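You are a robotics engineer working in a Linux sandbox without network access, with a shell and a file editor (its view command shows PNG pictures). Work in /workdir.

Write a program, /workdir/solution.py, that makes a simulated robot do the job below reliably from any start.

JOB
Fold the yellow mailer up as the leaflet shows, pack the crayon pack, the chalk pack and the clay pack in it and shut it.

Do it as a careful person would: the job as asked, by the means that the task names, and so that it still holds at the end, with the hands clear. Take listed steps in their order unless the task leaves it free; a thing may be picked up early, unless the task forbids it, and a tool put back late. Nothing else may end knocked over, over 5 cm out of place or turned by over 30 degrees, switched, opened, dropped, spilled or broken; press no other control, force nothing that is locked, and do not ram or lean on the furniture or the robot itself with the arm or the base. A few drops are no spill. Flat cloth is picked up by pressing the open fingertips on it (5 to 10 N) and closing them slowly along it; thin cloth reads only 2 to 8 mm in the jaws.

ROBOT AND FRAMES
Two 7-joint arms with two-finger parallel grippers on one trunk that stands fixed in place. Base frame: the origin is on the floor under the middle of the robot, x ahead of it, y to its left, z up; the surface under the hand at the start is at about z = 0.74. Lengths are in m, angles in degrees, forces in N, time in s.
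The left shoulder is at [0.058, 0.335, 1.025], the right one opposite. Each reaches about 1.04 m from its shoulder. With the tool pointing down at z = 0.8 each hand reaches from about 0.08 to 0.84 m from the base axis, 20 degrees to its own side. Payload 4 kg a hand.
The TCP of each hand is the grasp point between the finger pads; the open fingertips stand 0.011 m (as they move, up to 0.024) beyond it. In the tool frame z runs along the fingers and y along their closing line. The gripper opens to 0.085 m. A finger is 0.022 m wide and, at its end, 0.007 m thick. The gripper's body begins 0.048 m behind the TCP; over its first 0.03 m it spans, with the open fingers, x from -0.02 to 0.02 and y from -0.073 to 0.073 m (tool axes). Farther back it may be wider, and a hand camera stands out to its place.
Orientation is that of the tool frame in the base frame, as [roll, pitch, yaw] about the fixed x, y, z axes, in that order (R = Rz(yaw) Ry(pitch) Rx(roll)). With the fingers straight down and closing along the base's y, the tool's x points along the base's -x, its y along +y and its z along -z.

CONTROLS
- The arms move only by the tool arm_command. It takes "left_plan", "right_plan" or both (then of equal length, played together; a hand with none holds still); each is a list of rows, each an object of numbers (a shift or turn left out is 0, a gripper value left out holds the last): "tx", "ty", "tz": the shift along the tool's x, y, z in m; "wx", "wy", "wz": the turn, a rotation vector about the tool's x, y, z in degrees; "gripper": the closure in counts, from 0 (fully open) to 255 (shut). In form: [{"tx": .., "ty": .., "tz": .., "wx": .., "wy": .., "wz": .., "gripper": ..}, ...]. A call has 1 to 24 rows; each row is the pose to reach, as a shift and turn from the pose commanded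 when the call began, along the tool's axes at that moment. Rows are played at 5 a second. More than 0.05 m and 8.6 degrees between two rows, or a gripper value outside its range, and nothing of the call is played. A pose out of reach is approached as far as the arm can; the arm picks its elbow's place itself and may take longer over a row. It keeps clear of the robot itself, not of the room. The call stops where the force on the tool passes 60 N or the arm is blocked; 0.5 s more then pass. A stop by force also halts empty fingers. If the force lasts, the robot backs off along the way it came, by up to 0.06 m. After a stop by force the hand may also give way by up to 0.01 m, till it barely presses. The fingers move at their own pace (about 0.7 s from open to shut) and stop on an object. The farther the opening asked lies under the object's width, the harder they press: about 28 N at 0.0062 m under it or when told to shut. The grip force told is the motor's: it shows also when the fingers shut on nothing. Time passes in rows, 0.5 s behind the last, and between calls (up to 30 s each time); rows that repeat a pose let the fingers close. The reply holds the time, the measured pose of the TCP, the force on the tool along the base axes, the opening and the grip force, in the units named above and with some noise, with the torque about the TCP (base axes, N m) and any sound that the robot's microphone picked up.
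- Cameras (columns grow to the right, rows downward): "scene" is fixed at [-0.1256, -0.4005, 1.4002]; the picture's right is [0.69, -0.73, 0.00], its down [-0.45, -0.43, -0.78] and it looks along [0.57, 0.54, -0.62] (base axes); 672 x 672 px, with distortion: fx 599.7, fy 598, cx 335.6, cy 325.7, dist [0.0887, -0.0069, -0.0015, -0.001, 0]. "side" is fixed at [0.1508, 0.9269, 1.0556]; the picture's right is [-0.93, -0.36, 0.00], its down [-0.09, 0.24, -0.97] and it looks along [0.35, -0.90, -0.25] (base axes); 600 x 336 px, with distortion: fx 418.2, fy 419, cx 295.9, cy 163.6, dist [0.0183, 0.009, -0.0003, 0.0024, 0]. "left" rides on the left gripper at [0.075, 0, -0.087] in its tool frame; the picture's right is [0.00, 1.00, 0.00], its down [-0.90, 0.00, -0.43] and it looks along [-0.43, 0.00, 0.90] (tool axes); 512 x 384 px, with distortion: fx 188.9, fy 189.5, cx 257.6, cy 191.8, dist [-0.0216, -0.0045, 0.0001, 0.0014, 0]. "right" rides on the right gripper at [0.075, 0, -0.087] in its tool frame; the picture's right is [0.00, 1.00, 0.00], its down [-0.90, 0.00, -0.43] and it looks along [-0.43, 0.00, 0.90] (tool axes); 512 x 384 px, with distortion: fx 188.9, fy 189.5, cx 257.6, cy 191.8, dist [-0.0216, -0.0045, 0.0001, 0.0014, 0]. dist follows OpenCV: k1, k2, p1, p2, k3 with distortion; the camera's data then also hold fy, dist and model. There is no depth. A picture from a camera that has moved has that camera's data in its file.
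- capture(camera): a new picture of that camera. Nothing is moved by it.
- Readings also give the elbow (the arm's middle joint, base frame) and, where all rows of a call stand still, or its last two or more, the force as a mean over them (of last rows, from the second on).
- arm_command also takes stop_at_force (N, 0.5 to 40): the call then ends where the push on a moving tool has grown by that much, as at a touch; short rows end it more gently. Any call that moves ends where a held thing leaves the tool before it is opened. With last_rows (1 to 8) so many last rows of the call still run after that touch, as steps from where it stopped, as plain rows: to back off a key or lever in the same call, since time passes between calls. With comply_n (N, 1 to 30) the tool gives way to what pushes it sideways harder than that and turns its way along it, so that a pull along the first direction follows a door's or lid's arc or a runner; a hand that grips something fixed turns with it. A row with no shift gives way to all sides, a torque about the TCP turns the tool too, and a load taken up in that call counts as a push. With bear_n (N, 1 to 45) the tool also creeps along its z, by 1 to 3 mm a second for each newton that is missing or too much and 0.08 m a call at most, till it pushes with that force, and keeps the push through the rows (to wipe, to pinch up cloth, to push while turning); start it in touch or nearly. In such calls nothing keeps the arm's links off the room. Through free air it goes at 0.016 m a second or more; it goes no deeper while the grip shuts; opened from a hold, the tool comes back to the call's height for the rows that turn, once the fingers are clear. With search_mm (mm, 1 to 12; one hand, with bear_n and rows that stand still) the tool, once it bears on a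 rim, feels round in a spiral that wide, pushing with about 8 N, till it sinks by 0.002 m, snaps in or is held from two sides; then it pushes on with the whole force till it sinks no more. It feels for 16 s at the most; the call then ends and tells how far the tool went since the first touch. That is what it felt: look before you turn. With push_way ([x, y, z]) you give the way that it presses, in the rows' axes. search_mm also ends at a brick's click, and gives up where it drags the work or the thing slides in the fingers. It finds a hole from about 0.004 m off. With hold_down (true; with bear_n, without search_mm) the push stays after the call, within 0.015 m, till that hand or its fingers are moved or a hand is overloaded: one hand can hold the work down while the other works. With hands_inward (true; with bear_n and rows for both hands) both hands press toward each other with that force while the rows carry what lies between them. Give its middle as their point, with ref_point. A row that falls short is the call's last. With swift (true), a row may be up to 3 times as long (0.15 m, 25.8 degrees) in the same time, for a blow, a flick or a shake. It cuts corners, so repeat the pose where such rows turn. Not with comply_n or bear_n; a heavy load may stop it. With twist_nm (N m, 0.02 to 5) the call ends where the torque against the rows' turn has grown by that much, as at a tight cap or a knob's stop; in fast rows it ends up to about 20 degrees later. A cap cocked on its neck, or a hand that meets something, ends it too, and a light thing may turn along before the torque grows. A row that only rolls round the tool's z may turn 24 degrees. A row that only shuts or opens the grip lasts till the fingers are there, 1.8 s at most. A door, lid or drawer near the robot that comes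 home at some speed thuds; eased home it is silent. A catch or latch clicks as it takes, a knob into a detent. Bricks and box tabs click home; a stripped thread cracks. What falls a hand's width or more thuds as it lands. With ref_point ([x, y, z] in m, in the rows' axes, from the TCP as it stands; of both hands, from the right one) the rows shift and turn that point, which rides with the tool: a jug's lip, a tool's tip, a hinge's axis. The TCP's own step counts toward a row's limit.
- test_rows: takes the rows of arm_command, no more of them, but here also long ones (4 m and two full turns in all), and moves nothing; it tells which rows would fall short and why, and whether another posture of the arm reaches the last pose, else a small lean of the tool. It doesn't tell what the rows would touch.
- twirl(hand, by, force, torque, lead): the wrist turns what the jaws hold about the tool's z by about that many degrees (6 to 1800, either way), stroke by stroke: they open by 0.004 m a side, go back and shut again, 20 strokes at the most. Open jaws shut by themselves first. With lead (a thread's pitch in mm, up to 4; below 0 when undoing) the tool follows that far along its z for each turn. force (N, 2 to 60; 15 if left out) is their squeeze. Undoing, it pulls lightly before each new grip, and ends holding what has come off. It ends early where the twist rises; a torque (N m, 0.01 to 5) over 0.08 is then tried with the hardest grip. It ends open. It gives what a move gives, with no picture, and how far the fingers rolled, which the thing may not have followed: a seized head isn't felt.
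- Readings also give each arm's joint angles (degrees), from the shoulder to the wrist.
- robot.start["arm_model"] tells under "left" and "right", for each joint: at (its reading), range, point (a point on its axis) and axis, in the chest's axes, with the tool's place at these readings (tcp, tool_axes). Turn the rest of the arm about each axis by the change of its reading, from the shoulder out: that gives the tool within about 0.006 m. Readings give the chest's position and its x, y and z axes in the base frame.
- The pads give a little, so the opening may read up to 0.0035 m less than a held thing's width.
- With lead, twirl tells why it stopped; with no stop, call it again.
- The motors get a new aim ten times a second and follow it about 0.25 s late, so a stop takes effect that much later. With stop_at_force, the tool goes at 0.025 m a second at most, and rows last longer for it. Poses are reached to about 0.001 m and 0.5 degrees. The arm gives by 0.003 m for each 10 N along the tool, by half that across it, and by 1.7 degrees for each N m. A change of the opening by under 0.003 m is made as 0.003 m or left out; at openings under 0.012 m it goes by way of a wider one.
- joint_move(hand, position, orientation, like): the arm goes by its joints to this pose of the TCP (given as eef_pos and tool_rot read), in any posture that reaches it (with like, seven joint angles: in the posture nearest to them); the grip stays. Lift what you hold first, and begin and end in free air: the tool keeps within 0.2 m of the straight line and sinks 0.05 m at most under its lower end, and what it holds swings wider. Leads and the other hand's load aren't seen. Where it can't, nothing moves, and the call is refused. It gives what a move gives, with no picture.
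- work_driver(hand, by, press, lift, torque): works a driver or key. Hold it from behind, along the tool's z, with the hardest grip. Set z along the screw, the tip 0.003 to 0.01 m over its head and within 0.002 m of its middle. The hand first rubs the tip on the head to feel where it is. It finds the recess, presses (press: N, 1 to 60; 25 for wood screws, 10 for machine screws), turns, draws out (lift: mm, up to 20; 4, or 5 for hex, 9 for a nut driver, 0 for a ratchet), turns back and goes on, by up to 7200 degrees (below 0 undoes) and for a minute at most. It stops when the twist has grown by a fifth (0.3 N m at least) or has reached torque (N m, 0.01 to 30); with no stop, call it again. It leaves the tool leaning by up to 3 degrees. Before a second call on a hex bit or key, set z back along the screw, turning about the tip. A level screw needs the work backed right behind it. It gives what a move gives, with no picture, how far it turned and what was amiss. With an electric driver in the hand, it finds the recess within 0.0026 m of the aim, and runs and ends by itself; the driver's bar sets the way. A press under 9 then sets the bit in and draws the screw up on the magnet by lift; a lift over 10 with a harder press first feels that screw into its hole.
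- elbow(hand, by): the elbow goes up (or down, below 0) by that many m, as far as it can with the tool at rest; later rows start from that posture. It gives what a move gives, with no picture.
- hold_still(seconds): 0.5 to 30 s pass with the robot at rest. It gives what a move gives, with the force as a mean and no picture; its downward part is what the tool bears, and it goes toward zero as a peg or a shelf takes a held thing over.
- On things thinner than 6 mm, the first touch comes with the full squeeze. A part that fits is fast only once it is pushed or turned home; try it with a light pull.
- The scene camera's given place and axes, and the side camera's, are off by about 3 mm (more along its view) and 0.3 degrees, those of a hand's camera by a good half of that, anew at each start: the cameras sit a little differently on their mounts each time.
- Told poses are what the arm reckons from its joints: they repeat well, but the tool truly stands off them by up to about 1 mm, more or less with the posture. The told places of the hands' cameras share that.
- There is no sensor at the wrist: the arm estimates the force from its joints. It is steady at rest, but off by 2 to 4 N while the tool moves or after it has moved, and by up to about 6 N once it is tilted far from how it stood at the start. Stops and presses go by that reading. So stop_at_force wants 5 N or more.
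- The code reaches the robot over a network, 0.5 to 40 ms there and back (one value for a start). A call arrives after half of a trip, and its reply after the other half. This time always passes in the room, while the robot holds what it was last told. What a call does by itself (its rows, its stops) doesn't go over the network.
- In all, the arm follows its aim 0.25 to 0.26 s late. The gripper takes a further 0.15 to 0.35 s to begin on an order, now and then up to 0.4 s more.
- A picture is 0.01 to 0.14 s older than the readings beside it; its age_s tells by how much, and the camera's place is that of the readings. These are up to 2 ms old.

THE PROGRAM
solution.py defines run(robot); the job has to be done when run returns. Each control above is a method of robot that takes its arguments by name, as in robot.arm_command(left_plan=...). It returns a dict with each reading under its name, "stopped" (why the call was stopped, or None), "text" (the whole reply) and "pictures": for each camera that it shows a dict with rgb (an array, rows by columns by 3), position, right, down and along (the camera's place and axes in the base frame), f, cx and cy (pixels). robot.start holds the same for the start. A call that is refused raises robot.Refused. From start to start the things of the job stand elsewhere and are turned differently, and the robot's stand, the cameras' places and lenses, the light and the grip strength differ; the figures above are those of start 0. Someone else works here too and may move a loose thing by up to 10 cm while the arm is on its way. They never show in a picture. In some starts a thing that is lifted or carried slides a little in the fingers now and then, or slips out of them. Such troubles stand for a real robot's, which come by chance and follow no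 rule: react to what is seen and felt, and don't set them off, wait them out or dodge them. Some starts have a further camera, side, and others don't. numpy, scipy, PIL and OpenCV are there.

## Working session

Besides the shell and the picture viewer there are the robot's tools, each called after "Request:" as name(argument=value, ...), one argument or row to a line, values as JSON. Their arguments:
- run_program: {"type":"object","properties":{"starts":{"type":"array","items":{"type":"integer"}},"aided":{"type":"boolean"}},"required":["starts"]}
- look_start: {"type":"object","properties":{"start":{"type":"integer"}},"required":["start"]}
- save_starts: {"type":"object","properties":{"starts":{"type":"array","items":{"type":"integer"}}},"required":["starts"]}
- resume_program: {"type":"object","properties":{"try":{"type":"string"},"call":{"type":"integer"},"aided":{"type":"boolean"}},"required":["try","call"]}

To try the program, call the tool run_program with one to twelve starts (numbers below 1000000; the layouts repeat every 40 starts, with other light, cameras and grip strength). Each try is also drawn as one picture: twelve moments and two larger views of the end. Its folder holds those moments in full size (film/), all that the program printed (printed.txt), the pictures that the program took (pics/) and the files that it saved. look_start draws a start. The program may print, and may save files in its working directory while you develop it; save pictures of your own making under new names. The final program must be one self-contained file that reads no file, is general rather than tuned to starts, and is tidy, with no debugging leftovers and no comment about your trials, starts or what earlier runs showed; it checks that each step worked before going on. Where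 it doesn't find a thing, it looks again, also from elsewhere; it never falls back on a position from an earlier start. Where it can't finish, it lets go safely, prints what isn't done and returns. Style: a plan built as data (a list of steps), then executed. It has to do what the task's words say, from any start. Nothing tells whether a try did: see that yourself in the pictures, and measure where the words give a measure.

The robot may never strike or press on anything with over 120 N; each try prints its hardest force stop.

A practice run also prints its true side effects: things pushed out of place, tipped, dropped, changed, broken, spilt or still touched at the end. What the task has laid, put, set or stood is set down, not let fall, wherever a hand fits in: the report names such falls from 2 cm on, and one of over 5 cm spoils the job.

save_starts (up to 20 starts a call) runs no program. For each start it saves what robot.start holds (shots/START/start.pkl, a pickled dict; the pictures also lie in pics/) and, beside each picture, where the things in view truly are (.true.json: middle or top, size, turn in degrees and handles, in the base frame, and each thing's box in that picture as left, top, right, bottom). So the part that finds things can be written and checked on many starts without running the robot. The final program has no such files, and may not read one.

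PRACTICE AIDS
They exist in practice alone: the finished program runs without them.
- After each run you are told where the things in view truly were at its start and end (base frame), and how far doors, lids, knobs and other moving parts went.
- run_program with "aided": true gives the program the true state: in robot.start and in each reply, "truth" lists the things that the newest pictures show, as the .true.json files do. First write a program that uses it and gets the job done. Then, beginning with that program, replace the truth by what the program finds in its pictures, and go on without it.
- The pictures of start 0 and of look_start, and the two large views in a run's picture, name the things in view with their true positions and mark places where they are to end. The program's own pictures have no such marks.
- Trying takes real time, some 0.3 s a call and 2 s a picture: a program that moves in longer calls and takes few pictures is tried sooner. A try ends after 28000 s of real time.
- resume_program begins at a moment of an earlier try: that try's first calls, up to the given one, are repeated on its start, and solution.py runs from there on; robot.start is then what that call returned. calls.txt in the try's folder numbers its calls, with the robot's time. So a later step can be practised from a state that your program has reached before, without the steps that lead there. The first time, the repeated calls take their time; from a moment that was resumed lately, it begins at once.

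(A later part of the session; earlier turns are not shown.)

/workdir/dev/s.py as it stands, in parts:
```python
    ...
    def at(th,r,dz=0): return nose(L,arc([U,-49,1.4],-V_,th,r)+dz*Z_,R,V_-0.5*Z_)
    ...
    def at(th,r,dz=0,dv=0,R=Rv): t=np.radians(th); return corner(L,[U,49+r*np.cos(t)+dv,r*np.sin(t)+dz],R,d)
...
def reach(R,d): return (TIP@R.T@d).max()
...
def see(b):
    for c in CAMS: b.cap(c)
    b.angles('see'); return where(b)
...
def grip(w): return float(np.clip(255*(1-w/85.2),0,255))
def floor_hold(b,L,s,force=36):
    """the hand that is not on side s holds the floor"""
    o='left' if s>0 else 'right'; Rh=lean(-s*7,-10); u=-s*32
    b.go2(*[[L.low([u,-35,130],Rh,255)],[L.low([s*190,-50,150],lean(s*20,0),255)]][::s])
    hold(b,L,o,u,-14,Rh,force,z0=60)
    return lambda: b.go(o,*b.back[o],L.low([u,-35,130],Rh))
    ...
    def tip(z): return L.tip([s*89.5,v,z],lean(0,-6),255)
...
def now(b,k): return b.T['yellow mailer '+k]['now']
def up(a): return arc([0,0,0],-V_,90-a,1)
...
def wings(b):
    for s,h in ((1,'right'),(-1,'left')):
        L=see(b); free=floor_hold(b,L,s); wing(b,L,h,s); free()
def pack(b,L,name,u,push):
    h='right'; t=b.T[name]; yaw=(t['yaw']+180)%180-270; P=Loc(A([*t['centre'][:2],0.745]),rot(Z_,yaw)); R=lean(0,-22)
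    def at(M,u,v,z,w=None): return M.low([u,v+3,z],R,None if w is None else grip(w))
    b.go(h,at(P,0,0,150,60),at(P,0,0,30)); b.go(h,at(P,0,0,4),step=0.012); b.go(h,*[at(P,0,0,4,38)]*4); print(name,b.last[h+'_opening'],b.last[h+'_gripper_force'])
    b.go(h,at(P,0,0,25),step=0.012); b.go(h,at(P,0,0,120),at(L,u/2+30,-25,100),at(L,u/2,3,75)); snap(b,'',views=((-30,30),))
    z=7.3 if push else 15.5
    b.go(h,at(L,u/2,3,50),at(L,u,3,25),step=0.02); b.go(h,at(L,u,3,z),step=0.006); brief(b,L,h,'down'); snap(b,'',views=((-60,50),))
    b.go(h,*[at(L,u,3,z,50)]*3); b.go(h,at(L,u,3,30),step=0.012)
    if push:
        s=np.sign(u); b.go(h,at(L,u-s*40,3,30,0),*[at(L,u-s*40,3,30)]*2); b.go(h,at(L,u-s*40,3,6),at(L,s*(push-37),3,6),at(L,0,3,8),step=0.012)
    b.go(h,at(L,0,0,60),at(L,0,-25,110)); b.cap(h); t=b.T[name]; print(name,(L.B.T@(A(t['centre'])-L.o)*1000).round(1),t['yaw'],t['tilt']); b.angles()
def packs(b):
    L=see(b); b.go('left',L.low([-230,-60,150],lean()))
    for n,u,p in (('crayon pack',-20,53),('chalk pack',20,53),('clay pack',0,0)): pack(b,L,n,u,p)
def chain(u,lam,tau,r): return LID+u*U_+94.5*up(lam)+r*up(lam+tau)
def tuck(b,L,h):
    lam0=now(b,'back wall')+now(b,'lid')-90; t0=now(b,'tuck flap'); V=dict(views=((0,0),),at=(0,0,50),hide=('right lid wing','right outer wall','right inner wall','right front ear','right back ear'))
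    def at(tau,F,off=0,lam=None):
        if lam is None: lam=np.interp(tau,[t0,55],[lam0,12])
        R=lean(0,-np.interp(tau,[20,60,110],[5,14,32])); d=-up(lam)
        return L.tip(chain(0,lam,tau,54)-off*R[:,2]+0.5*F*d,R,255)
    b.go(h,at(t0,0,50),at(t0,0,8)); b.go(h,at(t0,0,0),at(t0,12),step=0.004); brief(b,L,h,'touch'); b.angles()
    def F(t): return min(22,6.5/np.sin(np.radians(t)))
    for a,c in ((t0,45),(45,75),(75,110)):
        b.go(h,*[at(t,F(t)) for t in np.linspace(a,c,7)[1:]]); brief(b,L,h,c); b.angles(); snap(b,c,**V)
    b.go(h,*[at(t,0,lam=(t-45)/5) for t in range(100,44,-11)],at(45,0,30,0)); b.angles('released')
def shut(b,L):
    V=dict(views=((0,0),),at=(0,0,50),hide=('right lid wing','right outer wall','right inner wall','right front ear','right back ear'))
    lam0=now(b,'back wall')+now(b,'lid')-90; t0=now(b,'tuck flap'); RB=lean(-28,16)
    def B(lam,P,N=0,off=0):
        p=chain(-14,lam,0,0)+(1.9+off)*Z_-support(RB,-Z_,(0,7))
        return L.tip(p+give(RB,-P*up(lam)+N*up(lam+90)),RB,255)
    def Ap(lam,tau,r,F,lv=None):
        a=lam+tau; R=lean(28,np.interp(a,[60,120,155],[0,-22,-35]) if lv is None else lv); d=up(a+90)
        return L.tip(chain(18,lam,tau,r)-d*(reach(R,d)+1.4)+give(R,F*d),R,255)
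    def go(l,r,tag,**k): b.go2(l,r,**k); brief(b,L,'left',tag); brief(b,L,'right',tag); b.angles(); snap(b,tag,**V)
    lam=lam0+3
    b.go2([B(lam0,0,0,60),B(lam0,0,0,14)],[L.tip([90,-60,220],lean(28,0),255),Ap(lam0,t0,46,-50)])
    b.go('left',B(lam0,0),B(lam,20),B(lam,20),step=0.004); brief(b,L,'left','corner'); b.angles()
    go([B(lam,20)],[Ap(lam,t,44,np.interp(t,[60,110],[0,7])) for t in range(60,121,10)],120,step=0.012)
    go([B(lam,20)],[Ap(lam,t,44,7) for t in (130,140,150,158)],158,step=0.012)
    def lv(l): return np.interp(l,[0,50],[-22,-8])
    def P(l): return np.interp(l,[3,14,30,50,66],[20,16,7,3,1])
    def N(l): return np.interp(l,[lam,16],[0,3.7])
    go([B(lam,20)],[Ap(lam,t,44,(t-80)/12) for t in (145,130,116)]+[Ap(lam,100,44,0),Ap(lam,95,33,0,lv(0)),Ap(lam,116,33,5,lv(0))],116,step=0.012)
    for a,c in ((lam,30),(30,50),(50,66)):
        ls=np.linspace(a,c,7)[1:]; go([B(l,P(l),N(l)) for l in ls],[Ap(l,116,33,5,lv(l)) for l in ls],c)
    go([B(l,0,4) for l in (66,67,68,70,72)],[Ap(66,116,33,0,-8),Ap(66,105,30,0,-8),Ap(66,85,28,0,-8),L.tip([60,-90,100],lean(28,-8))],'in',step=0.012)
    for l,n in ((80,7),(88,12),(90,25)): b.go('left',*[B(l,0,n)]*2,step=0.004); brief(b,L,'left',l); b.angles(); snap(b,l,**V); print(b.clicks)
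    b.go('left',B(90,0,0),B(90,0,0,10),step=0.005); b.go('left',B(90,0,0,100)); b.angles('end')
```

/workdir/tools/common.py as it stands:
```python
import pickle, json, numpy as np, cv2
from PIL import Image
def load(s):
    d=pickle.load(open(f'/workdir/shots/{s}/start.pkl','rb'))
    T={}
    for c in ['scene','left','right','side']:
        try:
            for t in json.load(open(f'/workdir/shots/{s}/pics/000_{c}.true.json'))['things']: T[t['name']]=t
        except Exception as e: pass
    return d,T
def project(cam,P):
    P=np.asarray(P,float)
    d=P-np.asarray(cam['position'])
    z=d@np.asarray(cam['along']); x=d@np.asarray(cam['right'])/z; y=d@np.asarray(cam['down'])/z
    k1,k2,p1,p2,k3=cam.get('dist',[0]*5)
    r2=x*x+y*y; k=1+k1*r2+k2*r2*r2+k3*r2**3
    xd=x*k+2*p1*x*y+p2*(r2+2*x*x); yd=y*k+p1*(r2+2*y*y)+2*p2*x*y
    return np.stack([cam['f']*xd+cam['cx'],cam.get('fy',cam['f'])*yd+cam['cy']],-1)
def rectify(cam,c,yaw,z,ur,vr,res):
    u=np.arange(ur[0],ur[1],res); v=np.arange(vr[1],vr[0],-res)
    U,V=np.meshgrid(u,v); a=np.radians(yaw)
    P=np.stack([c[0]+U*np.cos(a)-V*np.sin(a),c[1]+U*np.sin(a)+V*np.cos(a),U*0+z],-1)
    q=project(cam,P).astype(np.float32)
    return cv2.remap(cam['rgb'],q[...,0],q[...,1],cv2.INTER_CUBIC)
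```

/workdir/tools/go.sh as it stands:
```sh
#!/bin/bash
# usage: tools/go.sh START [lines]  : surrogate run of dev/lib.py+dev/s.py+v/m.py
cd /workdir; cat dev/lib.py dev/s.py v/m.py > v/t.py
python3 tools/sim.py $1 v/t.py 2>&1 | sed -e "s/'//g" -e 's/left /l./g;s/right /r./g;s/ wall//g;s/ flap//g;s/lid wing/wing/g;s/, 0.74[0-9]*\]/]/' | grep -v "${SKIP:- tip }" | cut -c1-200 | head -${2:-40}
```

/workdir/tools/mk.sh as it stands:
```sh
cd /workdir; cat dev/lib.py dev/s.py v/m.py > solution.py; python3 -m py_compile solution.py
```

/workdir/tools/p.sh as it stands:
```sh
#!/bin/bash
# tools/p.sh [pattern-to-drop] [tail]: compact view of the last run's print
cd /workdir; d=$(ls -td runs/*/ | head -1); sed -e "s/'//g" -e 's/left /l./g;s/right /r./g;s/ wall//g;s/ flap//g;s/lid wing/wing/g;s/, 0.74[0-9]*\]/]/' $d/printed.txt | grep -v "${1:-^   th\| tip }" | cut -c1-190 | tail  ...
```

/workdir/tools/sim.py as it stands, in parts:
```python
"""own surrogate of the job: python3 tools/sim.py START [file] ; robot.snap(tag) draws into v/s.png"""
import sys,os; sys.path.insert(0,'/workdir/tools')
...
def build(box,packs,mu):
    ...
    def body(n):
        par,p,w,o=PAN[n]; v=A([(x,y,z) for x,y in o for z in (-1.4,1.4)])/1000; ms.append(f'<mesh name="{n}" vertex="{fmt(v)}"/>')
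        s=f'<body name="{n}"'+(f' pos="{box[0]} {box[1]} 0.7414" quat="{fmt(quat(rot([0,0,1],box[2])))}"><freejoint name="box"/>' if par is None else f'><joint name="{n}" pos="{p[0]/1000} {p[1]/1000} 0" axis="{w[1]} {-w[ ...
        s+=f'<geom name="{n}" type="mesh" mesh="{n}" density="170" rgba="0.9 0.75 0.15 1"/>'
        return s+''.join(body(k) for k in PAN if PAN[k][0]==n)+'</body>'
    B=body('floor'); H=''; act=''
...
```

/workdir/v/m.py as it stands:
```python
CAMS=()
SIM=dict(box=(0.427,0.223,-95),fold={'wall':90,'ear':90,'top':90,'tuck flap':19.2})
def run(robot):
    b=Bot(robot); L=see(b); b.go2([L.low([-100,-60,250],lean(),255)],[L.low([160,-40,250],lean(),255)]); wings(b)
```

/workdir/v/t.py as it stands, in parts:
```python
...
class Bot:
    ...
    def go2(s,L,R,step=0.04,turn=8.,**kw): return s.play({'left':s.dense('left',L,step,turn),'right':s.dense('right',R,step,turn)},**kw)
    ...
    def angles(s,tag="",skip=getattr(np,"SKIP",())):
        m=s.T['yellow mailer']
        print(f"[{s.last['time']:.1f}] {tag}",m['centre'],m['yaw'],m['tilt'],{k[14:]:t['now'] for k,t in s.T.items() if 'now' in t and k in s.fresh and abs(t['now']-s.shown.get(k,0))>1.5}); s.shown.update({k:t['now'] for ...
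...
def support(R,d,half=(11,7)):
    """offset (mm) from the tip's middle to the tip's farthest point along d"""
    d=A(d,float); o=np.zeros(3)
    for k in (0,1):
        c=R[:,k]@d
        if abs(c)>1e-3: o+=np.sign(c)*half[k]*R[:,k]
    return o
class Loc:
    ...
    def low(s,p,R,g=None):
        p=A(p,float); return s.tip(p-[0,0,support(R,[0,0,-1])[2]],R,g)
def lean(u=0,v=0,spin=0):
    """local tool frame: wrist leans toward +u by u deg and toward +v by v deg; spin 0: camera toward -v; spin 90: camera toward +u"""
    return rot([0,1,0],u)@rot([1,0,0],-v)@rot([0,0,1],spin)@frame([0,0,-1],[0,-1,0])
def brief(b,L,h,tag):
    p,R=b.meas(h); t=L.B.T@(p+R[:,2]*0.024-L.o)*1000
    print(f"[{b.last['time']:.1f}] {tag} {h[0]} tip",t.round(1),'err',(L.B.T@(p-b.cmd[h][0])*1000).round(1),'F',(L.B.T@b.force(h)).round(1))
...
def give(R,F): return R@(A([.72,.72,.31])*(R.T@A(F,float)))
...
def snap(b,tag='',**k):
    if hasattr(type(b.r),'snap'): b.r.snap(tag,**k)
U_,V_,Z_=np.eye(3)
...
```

```bash
cd /workdir; python3 - <<'E'
s=open('tools/sim.py').read()
s=s.replace('''        s+=f'<geom name="{n}" type="mesh" mesh="{n}" density="170" rgba="0.9 0.75 0.15 1"/>'
''','''        s+=f'<geom name="{n}" '+(f'type="mesh" mesh="{n}" density="170"' if par else 'type="box" size="0.0934 0.049 0.0014" mass="0.012"')+' rgba="0.9 0.75 0.15 1"/>'
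''')
open('tools/sim.py','w').write(s)
E
SKIP=CLICK tools/go.sh 34 40
```

```text
[0.2] see [0.427, 0.223] -95.0 0.0 {front: 90.0, back: 90.0, tuck: 19.2, r.front ear: 90.0, r.back ear: 90.0, r.outer: 90.0, r.wall top: 90.0, r.inner: 90.0, l.front ear: 90.0, l.back ear: 90.0, l.out
   ## call 1 [l.near limit j7] {}
[2.1] see [0.427, 0.223] -95.0 0.0 {}
   ## call 4 [] {l:link>l.wall top: 2.3}
[5.4] hold l tip [-32.1 -14.1   5.2] err [ 1.4  2.  10.7] F [ 1.4  1.7 33. ]
   ## call 5 [] {l:link>l.wall top: 1.6}
   ## call 6 [] {l:link>l.wall top: 4.4, r:wedge>r.wing: 5.9}
[8.6] 60 r tip [113.6  22.1 106. ] err [ 2.2  2.8 -0.5] F [ 3.8  4.4 -0.5]
[8.6]  [0.4245, 0.2221] -96.4 0.0 {lid: 9.8, r.wing: 47.5}
   ## call 7 [] {r:wedge>r.wing: 11.8, l:link>l.wall top: 0.9}
[10.3] 130 r tip [ 66.5  19.3 111. ] err [ 2.4  0.  -0.3] F [ 4.6 -0.4  0.3]
[10.3]  [0.4277, 0.2251] -94.2 0.0 {back: 86.2, lid: -1.1, r.wing: 124.6}
   ## call 8 [] {r:wedge>r.wing: 6.2}
[11.6] 180 r tip [ 45.4  50.9 108. ] err [ 1.3 -2.1 -0.5] F [ 2.7 -3.9  0.3]
[11.6]  [0.4277, 0.2251] -94.2 0.0 {lid: -9.2, r.wing: 173.6}
   ## call 9 [] {r:wedge>r.wing: 2.4}
[13.9] released [0.4276, 0.225] -94.2 0.0 {lid: -0.2, r.wing: 95.0}
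[15.4] see [0.4276, 0.2248] -94.1 0.0 {}
   ## call 13 [] {r:link>r.wall top: 4.1}
[18.9] hold r tip [ 32.1 -14.1   5.3] err [-1.4  2.  10.7] F [-2.   2.  33.2]
   ## call 14 [] {r:link>r.wall top: 3.2}
   ## call 15 [] {r:link>r.wall top: 4.1, r:body>r.wing: 0.8, l:wedge>l.wing: 6.1}
[22.3] 60 l tip [-114.5   25.1  107.4] err [-2.7  2.4 -1. ] F [-4.4  3.8 -1.4]
[22.3]  [0.4254, 0.226] -92.8 0.0 {back: 91.1, lid: 7.8, r.wing: 90.7, l.wing: 45.3}
   ## call 16 [] {l:wedge>l.wing: 12.7, r:link>r.wall top: 2.5}
[24.0] 130 l tip [-66.7  23.2 112.8] err [-2.8  0.2 -0.4] F [-5.2 -0.2  0.3]
[24.0]  [0.4301, 0.2207] -96.6 0.0 {back: 87.8, lid: -1.0, l.wing: 123.5}
   ## call 17 [] {l:wedge>l.wing: 4.9}
[25.3] 180 l tip [-45.3  55.  108.5] err [-1.2 -1.6  0.4] F [-2.8 -3.7  2.4]
[25.3]  [0.4301, 0.2207] -96.6 0.0 {back: 85.9, lid: -9.6, l.wing: 172.4}
   ## call 18 [] {l:wedge>l.wing: 1.8}
[27.6] released [0.43, 0.2208] -96.7 0.0 {lid: 0.1, l.wing: 94.3}
sim 19 calls 29 s; real 5 hardest 33
```

```bash
cd /workdir; sed -i "s/Rh=lean(-s\*7,-10); u=-s\*32/Rh=lean(-s*6,-11); u=-s*28/; s/hold(b,L,o,u,-14,Rh,force,z0=60)/hold(b,L,o,u,-8,Rh,force,z0=60)/; s/def floor_hold(b,L,s,force=36)/def floor_hold(b,L,s,force=42)/" dev/s.py
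cat > v/m.py <<'E'
CAMS=()
SIM=dict(box=(0.427,0.223,-95),fold={'wall':90,'ear':90,'top':90,'tuck flap':19.2,'wing':90})
def run(robot):
    b=Bot(robot); L=see(b); b.go2([L.low([-100,-60,250],lean(),255)],[L.low([160,-40,250],lean(),255)]); packs(b)
    L=see(b); b.go2([L.low([-60,-20,260],lean(),255)],[L.low([200,-60,200],lean(),255)]); tuck(b,L,'left'); shut(b,see(b))
E
SKIP='CLICK\| l.tip\| r.tip' tools/go.sh 34 70 | cut -c1-170 | tail -n +2
```

```text
   ## call 1 [l.near limit j7] {}
[2.1] see [0.427, 0.223] -95.0 0.0 {}
crayon pack 0.04194855260711248 0.0
   ## call 8 [] {r:link>crayon pack: 150.9}
   ## call 9 [] {r:link>crayon pack: 132.4}
STOP r.force
   ## call 10 [] {r:palm>crayon pack: 34.6, r:link>crayon pack: 15.2}
   ## call 11 [] {r:palm>crayon pack: 29.7, r:link>crayon pack: 10.6}
   ## call 13 [] {r:link>r.inner: 71.6, r:link>front: 6.7}
   ## call 14 [] {r:link>r.inner: 56.2, r:body>r.wing: 2.0}
crayon pack [  4.2 -37.6 118.8] -5.0 90.0
[19.6]  [0.4281, 0.3214, 0.8433] -94.6 16.0 {back: 86.5, r.wing: 103.5}
   ## call 16 [] {r:link>r.inner: 80.1, r:body>r.wing: 1.9}
chalk pack 0.04194904811856206 0.0
   ## call 21 [] {r:wedge>r.wall top: 41.5}
STOP r.force
   ## call 22 [] {r:wedge>r.wall top: 40.0}
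STOP r.force
   ## call 23 [] {r:wedge>r.wall top: 58.9, r:wedge>front: 6.7}
STOP r.force
   ## call 24 [] {r:wedge>r.wall top: 52.6, r:wedge>front: 7.8}
STOP r.force
   ## call 25 [] {r:wedge>front: 7.4, r:wedge>r.inner: 0.3}
   ## call 26 [] {r:wedge>front: 53.6, r:wedge>r.inner: 29.1}
STOP r.force
chalk pack [  0.2 -20.3 119.1] -5.0 51.7
[35.5]  [0.4692, 0.2673] -106.7 0.0 {front: 85.3, back: 89.7}
clay pack 0.04194946105324318 0.0
   ## call 34 [] {r:wedge>r.wall top: 48.3}
STOP r.force
   ## call 35 [] {r:wedge>r.wall top: 45.3}
STOP r.force
   ## call 36 [] {r:wedge>r.wall top: 66.7, r:wedge>front: 18.3}
STOP r.force
   ## call 37 [] {r:wedge>r.wall top: 56.2, r:wedge>front: 1.2}
STOP r.force
   ## call 38 [] {r:wedge>r.wall top: 1.7}
clay pack [ 2.6  7.4 38.3] -14.8 50.5
[49.1]  [0.4694, 0.2609] -104.8 0.0 {}
[49.1] see [0.4694, 0.2609] -104.8 0.0 {}
[52.6]  [0.4697, 0.2609] -104.8 4.1 {tuck: 33.0}
[54.1]  [0.4695, 0.2609] -104.8 0.0 {lid: 7.3, tuck: 50.9}
[55.6]  [0.4695, 0.2609] -104.8 0.0 {lid: 9.8, tuck: 79.7}
   ## call 45 [l.near limit j4] {}
[57.1]  [0.4695, 0.2609] -104.8 0.0 {tuck: 114.3}
[58.8] released [0.4695, 0.2609] -104.8 0.0 {lid: -0.1, tuck: 60.6}
[58.8] see [0.4695, 0.2609] -104.8 0.0 {}
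[62.6]  [0.4696, 0.2609] -104.8 0.0 {lid: 4.6, tuck: 68.0}
[64.7]  [0.4704, 0.2607] -104.8 9.2 {lid: 20.2, tuck: 114.6}
[65.8]  [0.4792, 0.2586, 0.7691] -104.9 34.7 {back: 86.4, lid: 53.8, tuck: 110.4}
[67.7]  [0.473, 0.2605, 0.7556] -104.9 17.0 {lid: 37.0, tuck: 91.2}
[69.2]  [0.4967, 0.2542] -103.7 0.0 {back: 91.1, lid: 42.8, tuck: 73.4}
[70.7]  [0.4983, 0.2538] -103.7 0.0 {lid: 57.1}
[72.2]  [0.5, 0.2535] -103.6 0.0 {lid: 68.4}
[74.1]  [0.5022, 0.2531] -103.6 0.0 {lid: 56.9, tuck: 68.7}
[75.4]  [0.5022, 0.2531] -103.6 0.0 {lid: 63.6}
0
[76.7]  [0.5025, 0.2531] -103.6 0.0 {lid: 70.3}
0
   ## call 58 [] {l:wedge>tuck: 3.2, l:link>tuck: 2.8}
[77.8]  [0.5159, 0.2473] -107.6 0.0 {lid: 60.1, tuck: 73.8}
0
   ## call 59 [] {l:link>tuck: 2.9}
[80.0] end [0.5214, 0.2434] -108.6 0.0 {lid: 27.9, tuck: 59.0}
sim 60 calls 80 s; real 22 hardest 72
```

```bash
cd /workdir; python3 - <<'E'
s=open('dev/s.py').read()
a=s.index("def shut(b,L):")
new='''def shut(b,L):
    V=dict(views=((0,0),),at=(0,0,50),hide=('right lid wing','right outer wall','right inner wall','right front ear','right back ear'))
    lam0=now(b,'back wall')+now(b,'lid')-90; t0=now(b,'tuck flap'); RB=lean(-28,16)
    def B(lam,P,N=0,off=0):
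        p=chain(-14,lam,0,0)+(1.9+off)*Z_-support(RB,-Z_,(0,7))
        return L.tip(p+give(RB,-P*up(lam)+N*up(lam+90)),RB,255)
    def Ap(lam,tau,r,F,lv=None):
        a=lam+tau; R=lean(28,np.interp(a,[70,130,170],[0,-22,-35]) if lv is None else lv); d=up(a+90)
        return L.tip(chain(18,lam,tau,r)-d*(reach(R,d)+1.4)+give(R,F*d),R,255)
    def both(lam,tau,r,M,lv=None):
        F=M/r; P=np.interp(lam,[14,30,50,66],[16,8,4,2])
        return B(lam,P,(350-F*(r+94.5*np.cos(np.radians(tau))))/94.5),Ap(lam,tau,r,F,lv)
    def go(way,tag,**k): b.go2(*zip(*way),**k); brief(b,L,'left',tag); brief(b,L,'right',tag); b.angles(); snap(b,tag,**V)
    lam=14
    b.go2([B(lam0,0,0,60),B(lam0,0,0,14)],[L.tip([90,-60,220],lean(28,0),255),Ap(lam,t0,46,-50)])
    b.go('left',B(lam0,0),B(lam0,12),B(lam,16,3.7),step=0.004); brief(b,L,'left','corner'); b.angles()
    go([both(lam,t,44,np.interp(t,[60,110],[0,330])) for t in range(60,121,10)],120)
    go([both(lam,t,44,330) for t in (130,140,150,158)],158)
    def lv(l): return np.interp(l,[14,50],[-22,-8])
    go([both(lam,t,44,(t-80)*4) for t in (145,130,115,100,85)]+[both(lam,85,33,0,lv(lam)),both(lam,100,33,80,lv(lam)),both(lam,116,33,150,lv(lam))],116)
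    for a,c in ((lam,30),(30,50),(50,66)): go([both(l,116,33,150,lv(l)) for l in np.linspace(a,c,7)[1:]],c)
    go([(B(66,1,4),Ap(66,116,33,0,-8)),(B(67,1,4),Ap(66,105,30,0,-8)),(B(68,0,4),Ap(66,85,28,0,-8)),(B(72,0,4),L.tip([50,-80,90],lean(28,-8)))],'in')
    for l,n in ((80,7),(88,12),(90,25)): b.go('left',*[B(l,0,n)]*2,step=0.004); brief(b,L,'left',l); b.angles(); snap(b,l,**V); print(b.clicks)
    b.go('left',B(90,0,0),B(90,0,0,10),step=0.005); b.go('left',B(90,0,0,100)); b.angles('end')
'''
open('dev/s.py','w').write(s[:a]+new)
E
cat > v/m.py <<'E'
CAMS=()
SIM=dict(box=(0.427,0.223,-95),fold={'wall':90,'ear':90,'top':90,'tuck flap':19.2,'wing':90})
def run(robot):
    b=Bot(robot); L=see(b); b.go2([L.low([-100,-60,250],lean(),255)],[L.low([160,-40,250],lean(),255)])
    L=see(b); b.go2([L.low([-60,-20,260],lean(),255)],[L.low([200,-60,200],lean(),255)]); tuck(b,L,'left'); shut(b,see(b))
E
SKIP='CLICK' tools/go.sh 34 70 | cut -c1-150 | tail -n +4
```

```text
[5.0] touch l tip [ -0.   31.  201.9] err [-0.  -0.2  2. ] F [-0.  -0.6  6.5]
[5.0]  [0.4273, 0.223] -95.0 4.7 {lid: 2.0, tuck: 32.9}
[6.5] 45 l tip [ -0.   -9.1 183.8] err [-0.  -1.   2.5] F [-0.  -2.4  8.2]
[6.5]  [0.427, 0.223] -95.0 0.0 {lid: 7.1, tuck: 50.9}
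[8.0] 75 l tip [  0.  -24.4 154.1] err [ 0.  -0.5  1.7] F [ 0.  -1.8  5.5]
[8.0]  [0.427, 0.223] -95.0 0.0 {lid: 9.4, tuck: 79.9}
   ## call 7 [l.UNREACHABLE j4, l.near limit j4] {}
[9.5] 110 l tip [  0.  -15.5 123.4] err [0.  0.  2.5] F [ 0.1 -2.1  6.6]
[9.5]  [0.427, 0.223] -95.0 0.0 {tuck: 114.5}
   ## call 8 [l.near limit j4] {}
[11.2] released [0.4272, 0.223] -95.0 0.0 {lid: -0.0, tuck: 60.7}
[11.2] see [0.4272, 0.223] -95.0 0.0 {}
[15.6] corner l tip [ -8.   27.2 154.8] err [ 2.  -0.5  4.3] F [ 1.7  0.6 10.4]
[15.6]  [0.4271, 0.223] -95.0 0.0 {lid: 14.4}
[17.3] 120 l tip [ -8.6  26.2 153.6] err [ 1.5 -1.3  3.1] F [ 1.5 -1.1  7.2]
[17.3] 120 r tip [ 17.8  -9.1 129.8] err [-1.1 -0.8  4.1] F [-0.2 -3.8 10.6]
[17.3]  [0.4271, 0.223] -95.0 0.0 {tuck: 121.8}
[18.4] 158 l tip [ -9.7  27.  152.5] err [0.8 1.2 2.2] F [0.  2.5 6.2]
[18.4] 158 r tip [ 18.9  12.2 110.7] err [ 0.1 -1.9  0.1] F [ 0.8 -4.2  1.6]
[18.4]  [0.4549, 0.2222] -78.7 0.0 {lid: 22.9}
[20.5] 116 l tip [ -9.8  27.4 152.7] err [ 0.5 -0.2  2.3] F [-0.4  0.3  6.2]
[20.5] 116 r tip [ 18.4  -3.3 135.9] err [-0.3 -0.6  0.4] F [-0.2 -1.2  1.2]
[20.5]  [0.4549, 0.2222] -78.6 0.0 {tuck: 84.8}
[22.0] 30 l tip [ -8.6   3.9 144.5] err [0.5 0.9 0.9] F [0.3 1.7 2.6]
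[22.0] 30 r tip [ 18.8 -23.2 120.3] err [ 0.2 -0.2  0.3] F [ 0.5 -0.5  0.9]
[22.0]  [0.4502, 0.2273] -77.2 0.7 {lid: 34.1}
[23.5] 50 l tip [ -7.7 -21.6 124.9] err [0.8 0.8 1. ] F [0.9 1.5 2.6]
[23.5] 50 r tip [ 18.3 -40.8  92. ] err [-0.  -0.4  0.1] F [ 0.1 -0.7  0.5]
[23.5]  [0.4457, 0.2346] -75.0 0.1 {lid: 51.2, tuck: 82.3}
[25.0] 66 l tip [ -7.3 -36.  103.3] err [1.1 0.7 1.2] F [1.2 1.4 2.9]
[25.0] 66 r tip [ 18.1 -45.9  65.7] err [-0.  -0.4  0. ] F [ 0.  -0.7  0.1]
[25.0]  [0.4435, 0.2391] -73.6 0.0 {lid: 66.2}
[26.1] in l tip [ -7.3 -40.9  94.6] err [1.  0.4 1.3] F [1.1 0.9 3.1]
[26.1] in r tip [ 50. -80.  90.] err [-0.  0. -0.] F [ 0. -0.  0.]
[26.1]  [0.4419, 0.2409] -73.6 0.5 {lid: 71.7, tuck: 80.7}
[27.4] 80 l tip [ -7.5 -44.2  80.9] err [1.2 0.1 1.6] F [1.4 0.4 3.7]
[27.4]  [0.4412, 0.242] -73.7 0.0 {lid: 80.2, tuck: 76.9}
0
[28.7] 88 l tip [ -7.2 -45.7  72.3] err [ 2.  -0.9  8. ] F [-0.7  0.6 20.8]
[28.7]  [0.4412, 0.2421] -73.7 0.5 {lid: 85.5, tuck: 57.5}
0
[29.8] 90 l tip [ -7.3 -45.8  70.9] err [ 3.4 -2.1 15.2] F [-2.   0.4 38.8]
[29.8]  [0.4412, 0.2421] -73.7 0.5 {tuck: 50.0}
0
[32.0] end [0.441, 0.2424] -73.7 0.0 {lid: 43.0, tuck: 59.9}
sim 22 calls 32 s; real 7 hardest 39
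```

```bash
cd /workdir; python3 - <<'E'
s=open('dev/s.py').read()
s=s.replace("lam=np.interp(tau,[t0,55],[lam0,12])","lam=np.interp(tau,[t0,t0+12],[lam0+6*(F>0),13])")
s=s.replace("b.go(h,at(t0,0,0),at(t0,12),step=0.004)","b.go(h,at(t0,0,0),at(t0,8,lam=lam0+1),at(t0,14),step=0.004)")
s=s.replace("p=chain(-14,lam,0,0)+(1.9+off)*Z_","p=chain(-12,lam,0,0)+(0.7+off)*Z_").replace("chain(18,lam,tau,r)","chain(14,lam,tau,r)")
s=s.replace("[14,30,50,66],[16,8,4,2]","[14,30,50,66],[24,11,5,3]").replace("B(lam,16,3.7)","B(lam,24,3.7)")
open('dev/s.py','w').write(s)
E
sed -i "s/b.go2(\[L.low(\[-60,-20,260\],lean(),255)\],\[L.low(\[200,-60,200\],lean(),255)\]); tuck(b,L,'left')/b.go2([L.low([-200,-20,230],lean(),255)],[L.low([60,-40,260],lean(),255)]); tuck(b,L,'right'); b.go('right',L.low([150,-50,230],lean(15,0)))/" v/m.py
SKIP='CLICK' tools/go.sh 34 70 | cut -c1-150 | tail -n +4 | grep -v "r.tip"
```

```text
[6.2]  [0.4271, 0.223] -95.0 1.8 {lid: 2.7, tuck: 36.6}
[7.7]  [0.427, 0.223] -95.0 0.0 {lid: 9.4, tuck: 52.6}
[9.2]  [0.427, 0.223] -95.0 0.0 {tuck: 80.1}
[10.7]  [0.427, 0.223] -95.0 0.0 {tuck: 114.8}
[12.4] released [0.427, 0.223] -95.0 0.0 {lid: 0.1, tuck: 60.9}
[13.7] see [0.427, 0.223] -95.0 0.0 {}
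[18.1] corner l tip [ -5.6  26.5 154.3] err [ 3.3 -2.9  8.2] F [ 2.6 -2.  19.2]
[18.1]  [0.427, 0.223] -95.0 0.0 {lid: 15.1, tuck: 59.0}
[19.8] 120 l tip [ -9.5  29.8 145.6] err [-0. -0. -0.] F [-0. -0. -0.]
[19.8]  [0.4507, 0.2207] -90.0 0.0 {lid: 28.6, tuck: 92.1}
[20.9] 158 l tip [ -9.8  27.7 145.6] err [-0. -0. -0.] F [-0. -0.  0.]
[20.9]  [0.4851, 0.2176] -87.8 0.0 {lid: 34.8}
[23.0] 116 l tip [ -9.6  29.3 146.8] err [-0.1 -0.4  1.2] F [-0.7 -0.3  3.2]
[23.0]  [0.4867, 0.2178] -87.7 0.0 {lid: 25.7, tuck: 75.9}
[24.5] 30 l tip [ -7.    4.3 142.3] err [0.5 0.1 1.1] F [0.3 0.3 2.8]
[24.5]  [0.4863, 0.2178] -87.7 6.5 {lid: 31.0, tuck: 73.3}
[26.0] 50 l tip [ -6.  -22.4 123.7] err [ 0.7 -0.3  1.3] F [ 0.6 -0.3  3.1]
[26.0]  [0.4856, 0.2178, 0.7508] -87.7 11.2 {lid: 39.4}
[27.5] 66 l tip [ -6.  -36.8 101.9] err [ 0.5 -0.6  1.2] F [ 0.4 -0.8  2.7]
[27.5]  [0.4854, 0.2178, 0.7526] -87.8 13.3 {lid: 46.7}
   ## call 18 [] {l:wedge>tuck: 2.5}
[28.8] in l tip [ -6.1 -42.1  93.2] err [ 0.4 -0.7  1. ] F [ 0.3 -0.9  2.5]
[28.8]  [0.4867, 0.2177, 0.7531] -87.9 13.9 {tuck: 75.9}
   ## call 19 [] {l:wedge>tuck: 4.6, l:block>tuck: 8.2}
[30.1] 80 l tip [ -6.9 -44.2  78.6] err [ 0.1 -0.   0.6] F [ 0.1 -0.7  2.2]
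[30.1]  [0.4978, 0.2178] -87.1 0.0 {lid: 26.3, tuck: 64.2}
0
   ## call 20 [] {l:block>tuck: 4.0}
[31.4] 88 l tip [ -7.6 -44.6  63.5] err [ 0.1 -0.1  0.9] F [ 0.2 -1.1  3. ]
[31.4]  [0.5088, 0.2193] -90.1 0.0 {lid: 36.1, tuck: 68.3}
0
   ## call 21 [] {l:block>tuck: 4.0}
[32.5] 90 l tip [ -9.4 -43.1  54.7] err [ 0.3 -0.1  1. ] F [ 0.6 -1.1  3.2]
[32.5]  [0.5156, 0.2204] -91.3 0.0 {lid: 41.0, tuck: 70.5}
0
   ## call 22 [] {l:block>tuck: 2.4}
   ## call 23 [] {l:block>tuck: 0.6}
[34.7] end [0.5172, 0.2196] -91.3 0.0 {lid: 20.0, tuck: 60.7}
sim 23 calls 35 s; real 7 hardest 20
```

View /workdir/v/s.png

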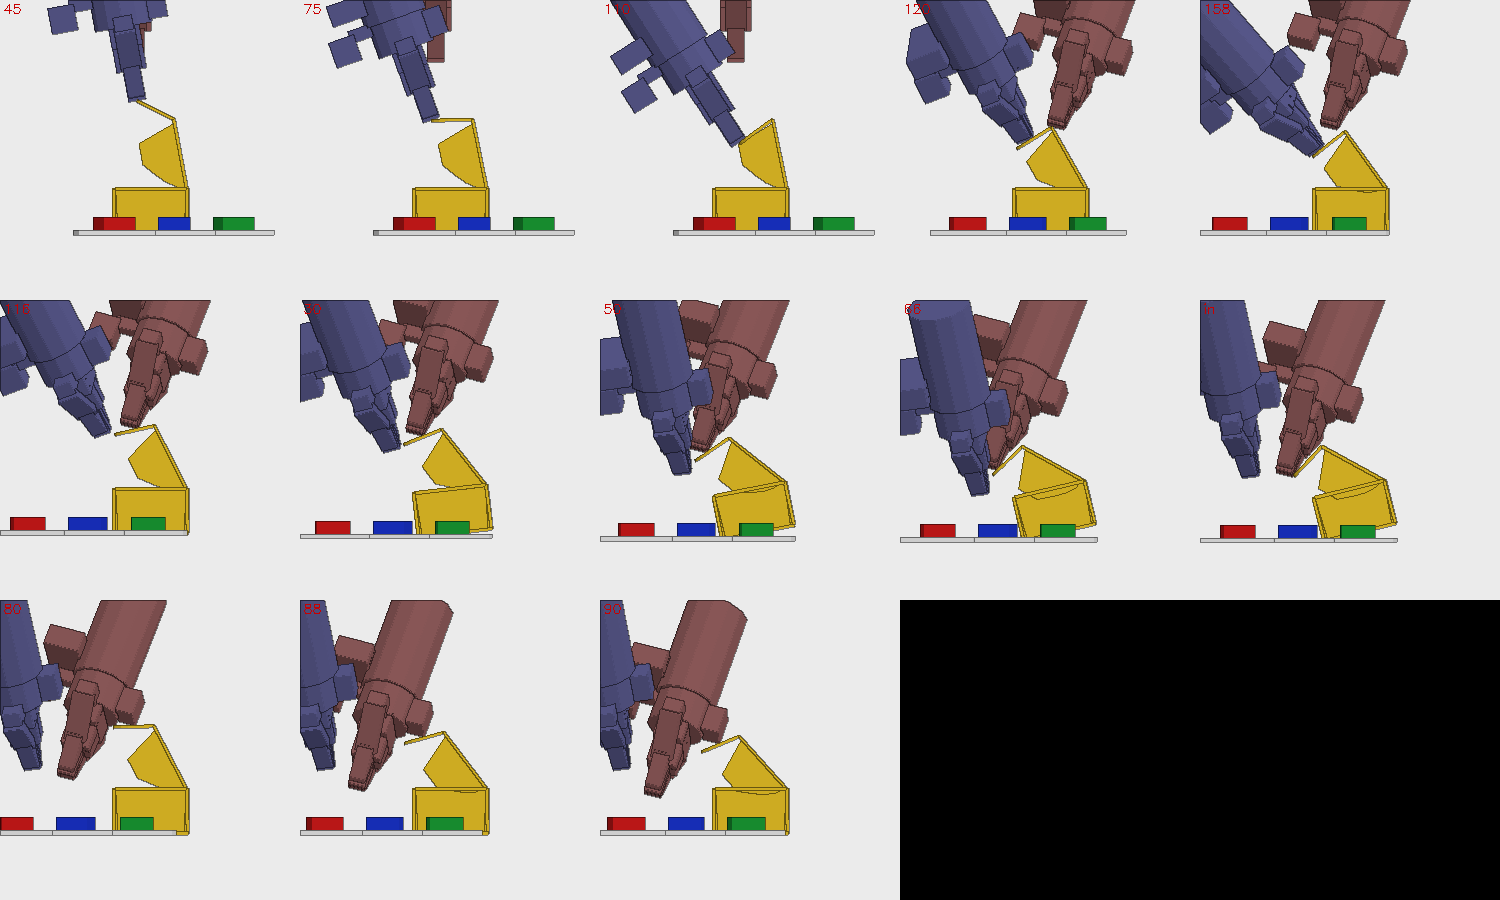

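```bash
cd /workdir
sed -i "s/b.go(h,at(P,0,0,25),step=0.012);/b.go(h,at(P,0,0,25),step=0.012); print('lifted',b.absorb(b.r.hold_still(seconds=1))[h+'_ft_force'],b.last[h+'_opening']);/; s/b.go(h,at(P,0,0,4),step=0.012);/b.go(h,at(P,0,0,2),at(P,0,0,4),step=0.012); print('empty',b.absorb(b.r.hold_still(seconds=1))[h+'_ft_force']);/" dev/s.py
cat > v/m.py <<'E'
CAMS=('scene','right')
def run(robot):
    b=Bot(robot); L=see(b); b.go('left',L.low([-190,-50,150],lean(-20,0))); wings(b); packs(b)
    L=see(b); b.go2([L.low([-200,-20,230],lean(),255)],[L.low([30,-60,260],lean(),255)]); see(b); tuck(b,L,'right'); b.go('right',L.low([150,-50,230],lean(15,0))); see(b)
E
bash tools/mk.sh
```

```text
(no output)
```

Request:
resume_program(
  try="052_start34",
  call=281,
  aided=true,
)

```text
start 34: the program crashed; ended at 443 s after 40 calls; force stops 0; side effects: none; picture: runs/053_start34/film.png
truly, at the start (base frame, m): yellow mailer middle [0.352, 0.158, 0.741], turned -92.0 degrees; crayon pack middle [0.34, -0.212, 0.753], turned -85.0 degrees; yellow mailer inside top [0.356, 0.158, 0.743], turned -92.0 degrees; chalk pack middle [0.42, -0.211, 0.753], turned -94.0 degrees; clay pack middle [0.5, -0.21, 0.753], turned -86.0 degrees; yellow mailer lid middle [0.507, 0.152, 0.741], turned to -0.0 degrees (shut 90.0, open 0.0); yellow mailer tuck flap middle [0.58, 0.149, 0.741], turned to -0.0 degrees (shut 90.0, open 0.0); yellow mailer left lid wing middle [0.511, 0.255, 0.741], turned to 0.0 degrees (shut 90.0, open 0.0); yellow mailer back wall middle [0.43, 0.155, 0.741], turned to -0.0 degrees (shut 90.0, open 0.0); yellow mailer right lid wing middle [0.503, 0.049, 0.741], turned to 0.0 degrees (shut 90.0, open 0.0); yellow mailer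 left back ear middle [0.433, 0.266, 0.741], turned to 0.0 degrees (shut 90.0, open 0.0); art goods tray middle [0.42, -0.211, 0.747], turned -89.0 degrees; mailer leaflet middle [0.758, 0.158, 0.873], turned -86.0 degrees; yellow mailer right back ear middle [0.425, 0.044, 0.741], turned to 0.0 degrees (shut 90.0, open 0.0); green plug middle [0.527, -0.377, 0.746], turned -90.0 degrees; yellow mailer left outer wall middle [0.356, 0.281, 0.741], turned to -0.0 degrees (shut 90.0, open 0.0)
truly, at the end (base frame, m): yellow mailer middle [0.449, 0.335, 0.741], turned -89.0 degrees; crayon pack middle [0.431, 0.244, 0.81], turned -4.0 degrees; yellow mailer inside top [0.453, 0.335, 0.743], turned -89.0 degrees; chalk pack middle [0.42, -0.211, 0.753], turned -94.0 degrees; clay pack middle [0.5, -0.21, 0.753], turned -86.0 degrees; yellow mailer right wall top middle [0.451, 0.244, 0.8], turned to 94.0 degrees (shut 90.0, open 0.0); yellow mailer right inner wall middle [0.451, 0.248, 0.771], turned to 85.3 degrees (shut 90.0, open 0.0); yellow mailer right outer wall middle [0.451, 0.241, 0.771], turned to 89.5 degrees (shut 90.0, open 0.0); yellow mailer right lid wing middle [0.48, 0.253, 0.848], turned to 90.1 degrees (shut 90.0, open 0.0); yellow mailer front wall middle [0.4, 0.334, 0.771], turned to 89.5 degrees (shut 90.0, open 0.0); yellow mailer back wall middle [0.498, 0.336, 0.771], turned to 89.4 degrees (shut 90.0, open 0.0); yellow mailer left lid wing middle [0.476, 0.417, 0.848], turned to 90.3 degrees (shut 90.0, open 0.0); yellow mailer lid middle [0.5, 0.336, 0.848], turned to -0.7 degrees (shut 90.0, open 0.0); yellow mailer left wall top middle [0.447, 0.425, 0.8], turned to 94.2 degrees (shut 90.0, open 0.0); yellow mailer left outer wall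 middle [0.447, 0.428, 0.771], turned to 89.5 degrees (shut 90.0, open 0.0); yellow mailer left inner wall middle [0.447, 0.421, 0.771], turned to 85.1 degrees (shut 90.0, open 0.0)
truly, parts that move: yellow mailer lid turns from 90 (shut) to 0 (open) degrees: -0 at the start, -12.6 to 7 on the way, -0.7 at the end; yellow mailer tuck flap turns from 90 (shut) to 0 (open) degrees: -0 at the start, -0 to 19.2 on the way, 19.2 at the end; yellow mailer left lid wing turns from 90 (shut) to 0 (open) degrees: 0 at the start, 0 to 172 on the way, 90.3 at the end; yellow mailer back wall turns from 90 (shut) to 0 (open) degrees: -0 at the start, -0 to 91.3 on the way, 89.4 at the end; yellow mailer right lid wing turns from 90 (shut) to 0 (open) degrees: 0 at the start, 0 to 172 on the way, 90.1 at the end; yellow mailer left back ear turns from 90 (shut) to 0 (open) degrees: 0 at the start, 0 to 0 on the way, 0 at the end; yellow mailer right back ear turns from 90 (shut) to 0 (open) degrees: 0 at the start, 0 to 0 on the way, 0 at the end; yellow mailer left outer wall turns from 90 (shut) to 0 (open) degrees: -0 at the start, -0 to 89.6 on the way, 89.5 at the end
5.2]  [0.427, 0.223, 0.741] -94.0 0 {'left lid wing': 52.4, 'lid': 6.8, 'back wall': 91.3}
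[417.2] 130 l tip [-63.8  21.4 111.6] err [-0.   0.2 -0.8] F [-2.4 -1.4  0.4]
[417.2]  [0.426, 0.223, 0.741] -94.0 0 {'left lid wing': 139.3, 'lid': -1.3}
[418.7] 180 l tip [-44.8  54.6 108.1] err [-0.7 -0.6 -0.3] F [-2.9 -1.7  1.8]
[418.7]  [0.426, 0.223, 0.741] -94.0 0 {'left lid wing': 172.0, 'lid': -12.6, 'back wall': 84.9}
[421.3] released [0.426, 0.223, 0.741] -94.0 0 {'left lid wing': 90.4, 'lid': -1.5, 'back wall': 89.1}
[423.2] see [0.426, 0.222, 0.741] -94.0 0 {}
empty [-1.7, -1.9, 1.1]
crayon pack 0.0416 16.3
lifted [-0.7, -0.9, 0.4] 0.0416
[441.2] down r tip [-21.6   8.5  32.8] err [-1.4  2.4 21.3] F [ 8.4 -2.8 28.2]
Traceback (most recent call last):
  File "solution.py", line 365, in run
    b=Bot(robot); L=see(b); b.go('left',L.low([-190,-50,150],lean(-20,0))); wings(b); packs(b)
                                                                                      ~~~~~^^^
  File "solution.py", line 326, in packs
    for n,u,p in (('crayon pack',-20,53),('chalk pack',20,53),('clay pack',0,0)): pack(b,L,n,u,p)
                                                                                  ~~~~^^^^^^^^^^^
  File "solution.py", line 320, in pack
    b.go(h,*[at(L,u,3,z,50)]*3); b.go(h,at(L,u,3,30),step=0.012)
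    ~~~~^^^^^^^^^^^^^^^^^^^^^^^
  File "solution.py", line 63, in go
    def go(s,h,*way,step=0.04,turn=8.,**kw): return s.play({h:s.dense(h,way,step,turn)},**kw)
                                                    ~~~~~~^^^^^^^^^^^^^^^^^^^^^^^^^^^^^^^^^^^
  File "solution.py", line 45, in play
    raise RuntimeError('short '+h+' '+' | '.join(l for l in rep['text'].split('\n') if not l.startswith(('left_e','right_e','chest','left_ft','right_ft'))))
RuntimeError: short right time: 443.4 | left_tool_rot: [-179.9, 0.0, 175.8] | left_mean force: [0.02, -1.11, 0.48] | left_opening: 0.0 | left_gripper_force: 34.7 | left_joint angles: [-71.8, 60.7, -100.5, 114.6, 59.2, 86.5, 139.6] | right_tool_rot: [179.2, 22.0, 175.6] | right_mean force: [-0.79, -0.84, -0.04] | right_opening: 0.0504 | right_gripper_force: 0.2 | right_joint angles: [45.0, 72.1, -59.8, 60.3, 80.7, 78.9, 74.5] | right joints allow a turn about the tool's z of: [310.0, -100.0]
```

```bash
cd /workdir; tools/p.sh '^   th' 90 | head -52 | cut -c1-150
```

```text
[383.5] see [0.427, 0.223] -95.0 0 {tuck: 19.2, l.wall top: 94.4, r.wall top: 94.8, l.inner: 84.9, l.outer: 89.5, front: 89.4, r.inner: 84.8, r.outer:
[384.7] see [0.427, 0.223] -95.0 0 {back: 89.4}
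[390.7] hold l tip [-28.8  -8.5   4.5] err [ 2.6  4.4 16.9] F [-0.9  0.4 39.8]
[395.1] 60 r tip [111.6  19.5 107.1] err [0.4 0.4 0.4] F [-0.6 -0.1  1.2]
[395.1]  [0.427, 0.223] -95.0 0 {lid: 7.0, r.wing: 54.8, back: 91.3}
[397.8] 130 r tip [ 64.2  19.7 111.4] err [ 0.3  0.4 -0. ] F [-1.  -1.4  1.7]
[397.8]  [0.427, 0.223] -95.0 0 {lid: -2.5, r.wing: 134.9, back: 89.7}
[399.4] 180 r tip [ 44.1  52.5 108.6] err [ 0.2 -0.8 -0. ] F [ 0.3 -4.8  2.1]
[399.4]  [0.427, 0.223] -95.0 0 {lid: -11.2, r.wing: 172.0, back: 85.4}
[402.7] released [0.427, 0.223] -95.0 0 {lid: -1.4, r.wing: 90.0, back: 89.1}
[404.6] see [0.427, 0.223] -94.0 0 {}
[410.6] hold r tip [28.4 -7.9  4.4] err [-4.   3.8 20.3] F [ 1.9  0.5 28.9]
[415.2] 60 l tip [-111.5   21.4  107.4] err [-0.2  0.6 -0.4] F [-1.6  1.2  0.4]
[415.2]  [0.427, 0.223] -94.0 0 {l.wing: 52.4, lid: 6.8, back: 91.3}
[417.2] 130 l tip [-63.8  21.4 111.6] err [-0.   0.2 -0.8] F [-2.4 -1.4  0.4]
[417.2]  [0.426, 0.223] -94.0 0 {l.wing: 139.3, lid: -1.3}
[418.7] 180 l tip [-44.8  54.6 108.1] err [-0.7 -0.6 -0.3] F [-2.9 -1.7  1.8]
[418.7]  [0.426, 0.223] -94.0 0 {l.wing: 172.0, lid: -12.6, back: 84.9}
[421.3] released [0.426, 0.223] -94.0 0 {l.wing: 90.4, lid: -1.5, back: 89.1}
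[423.2] see [0.426, 0.222] -94.0 0 {}
empty [-1.7, -1.9, 1.1]
crayon pack 0.0416 16.3
lifted [-0.7, -0.9, 0.4] 0.0416
[441.2] down r tip [-21.6   8.5  32.8] err [-1.4  2.4 21.3] F [ 8.4 -2.8 28.2]
Traceback (most recent call last):
  File "solution.py", line 365, in run
    b=Bot(robot); L=see(b); b.go(left,L.low([-190,-50,150],lean(-20,0))); wings(b); packs(b)
                                                                                      ~~~~~^^^
  File "solution.py", line 326, in packs
    for n,u,p in ((crayon pack,-20,53),(chalk pack,20,53),(clay pack,0,0)): pack(b,L,n,u,p)
                                                                                  ~~~~^^^^^^^^^^^
  File "solution.py", line 320, in pack
    b.go(h,*[at(L,u,3,z,50)]*3); b.go(h,at(L,u,3,30),step=0.012)
    ~~~~^^^^^^^^^^^^^^^^^^^^^^^
  File "solution.py", line 63, in go
    def go(s,h,*way,step=0.04,turn=8.,**kw): return s.play({h:s.dense(h,way,step,turn)},**kw)
                                                    ~~~~~~^^^^^^^^^^^^^^^^^^^^^^^^^^^^^^^^^^^
  File "solution.py", line 45, in play
    raise RuntimeError(short +h+ + | .join(l for l in rep[text].split(\n) if not l.startswith((left_e,right_e,chest,left_ft,right_ft))))
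RuntimeError: short r.time: 443.4 | left_tool_rot: [-179.9, 0.0, 175.8] | left_mean force: [0.02, -1.11, 0.48] | left_opening: 0.0 | left_gripper_forc
```

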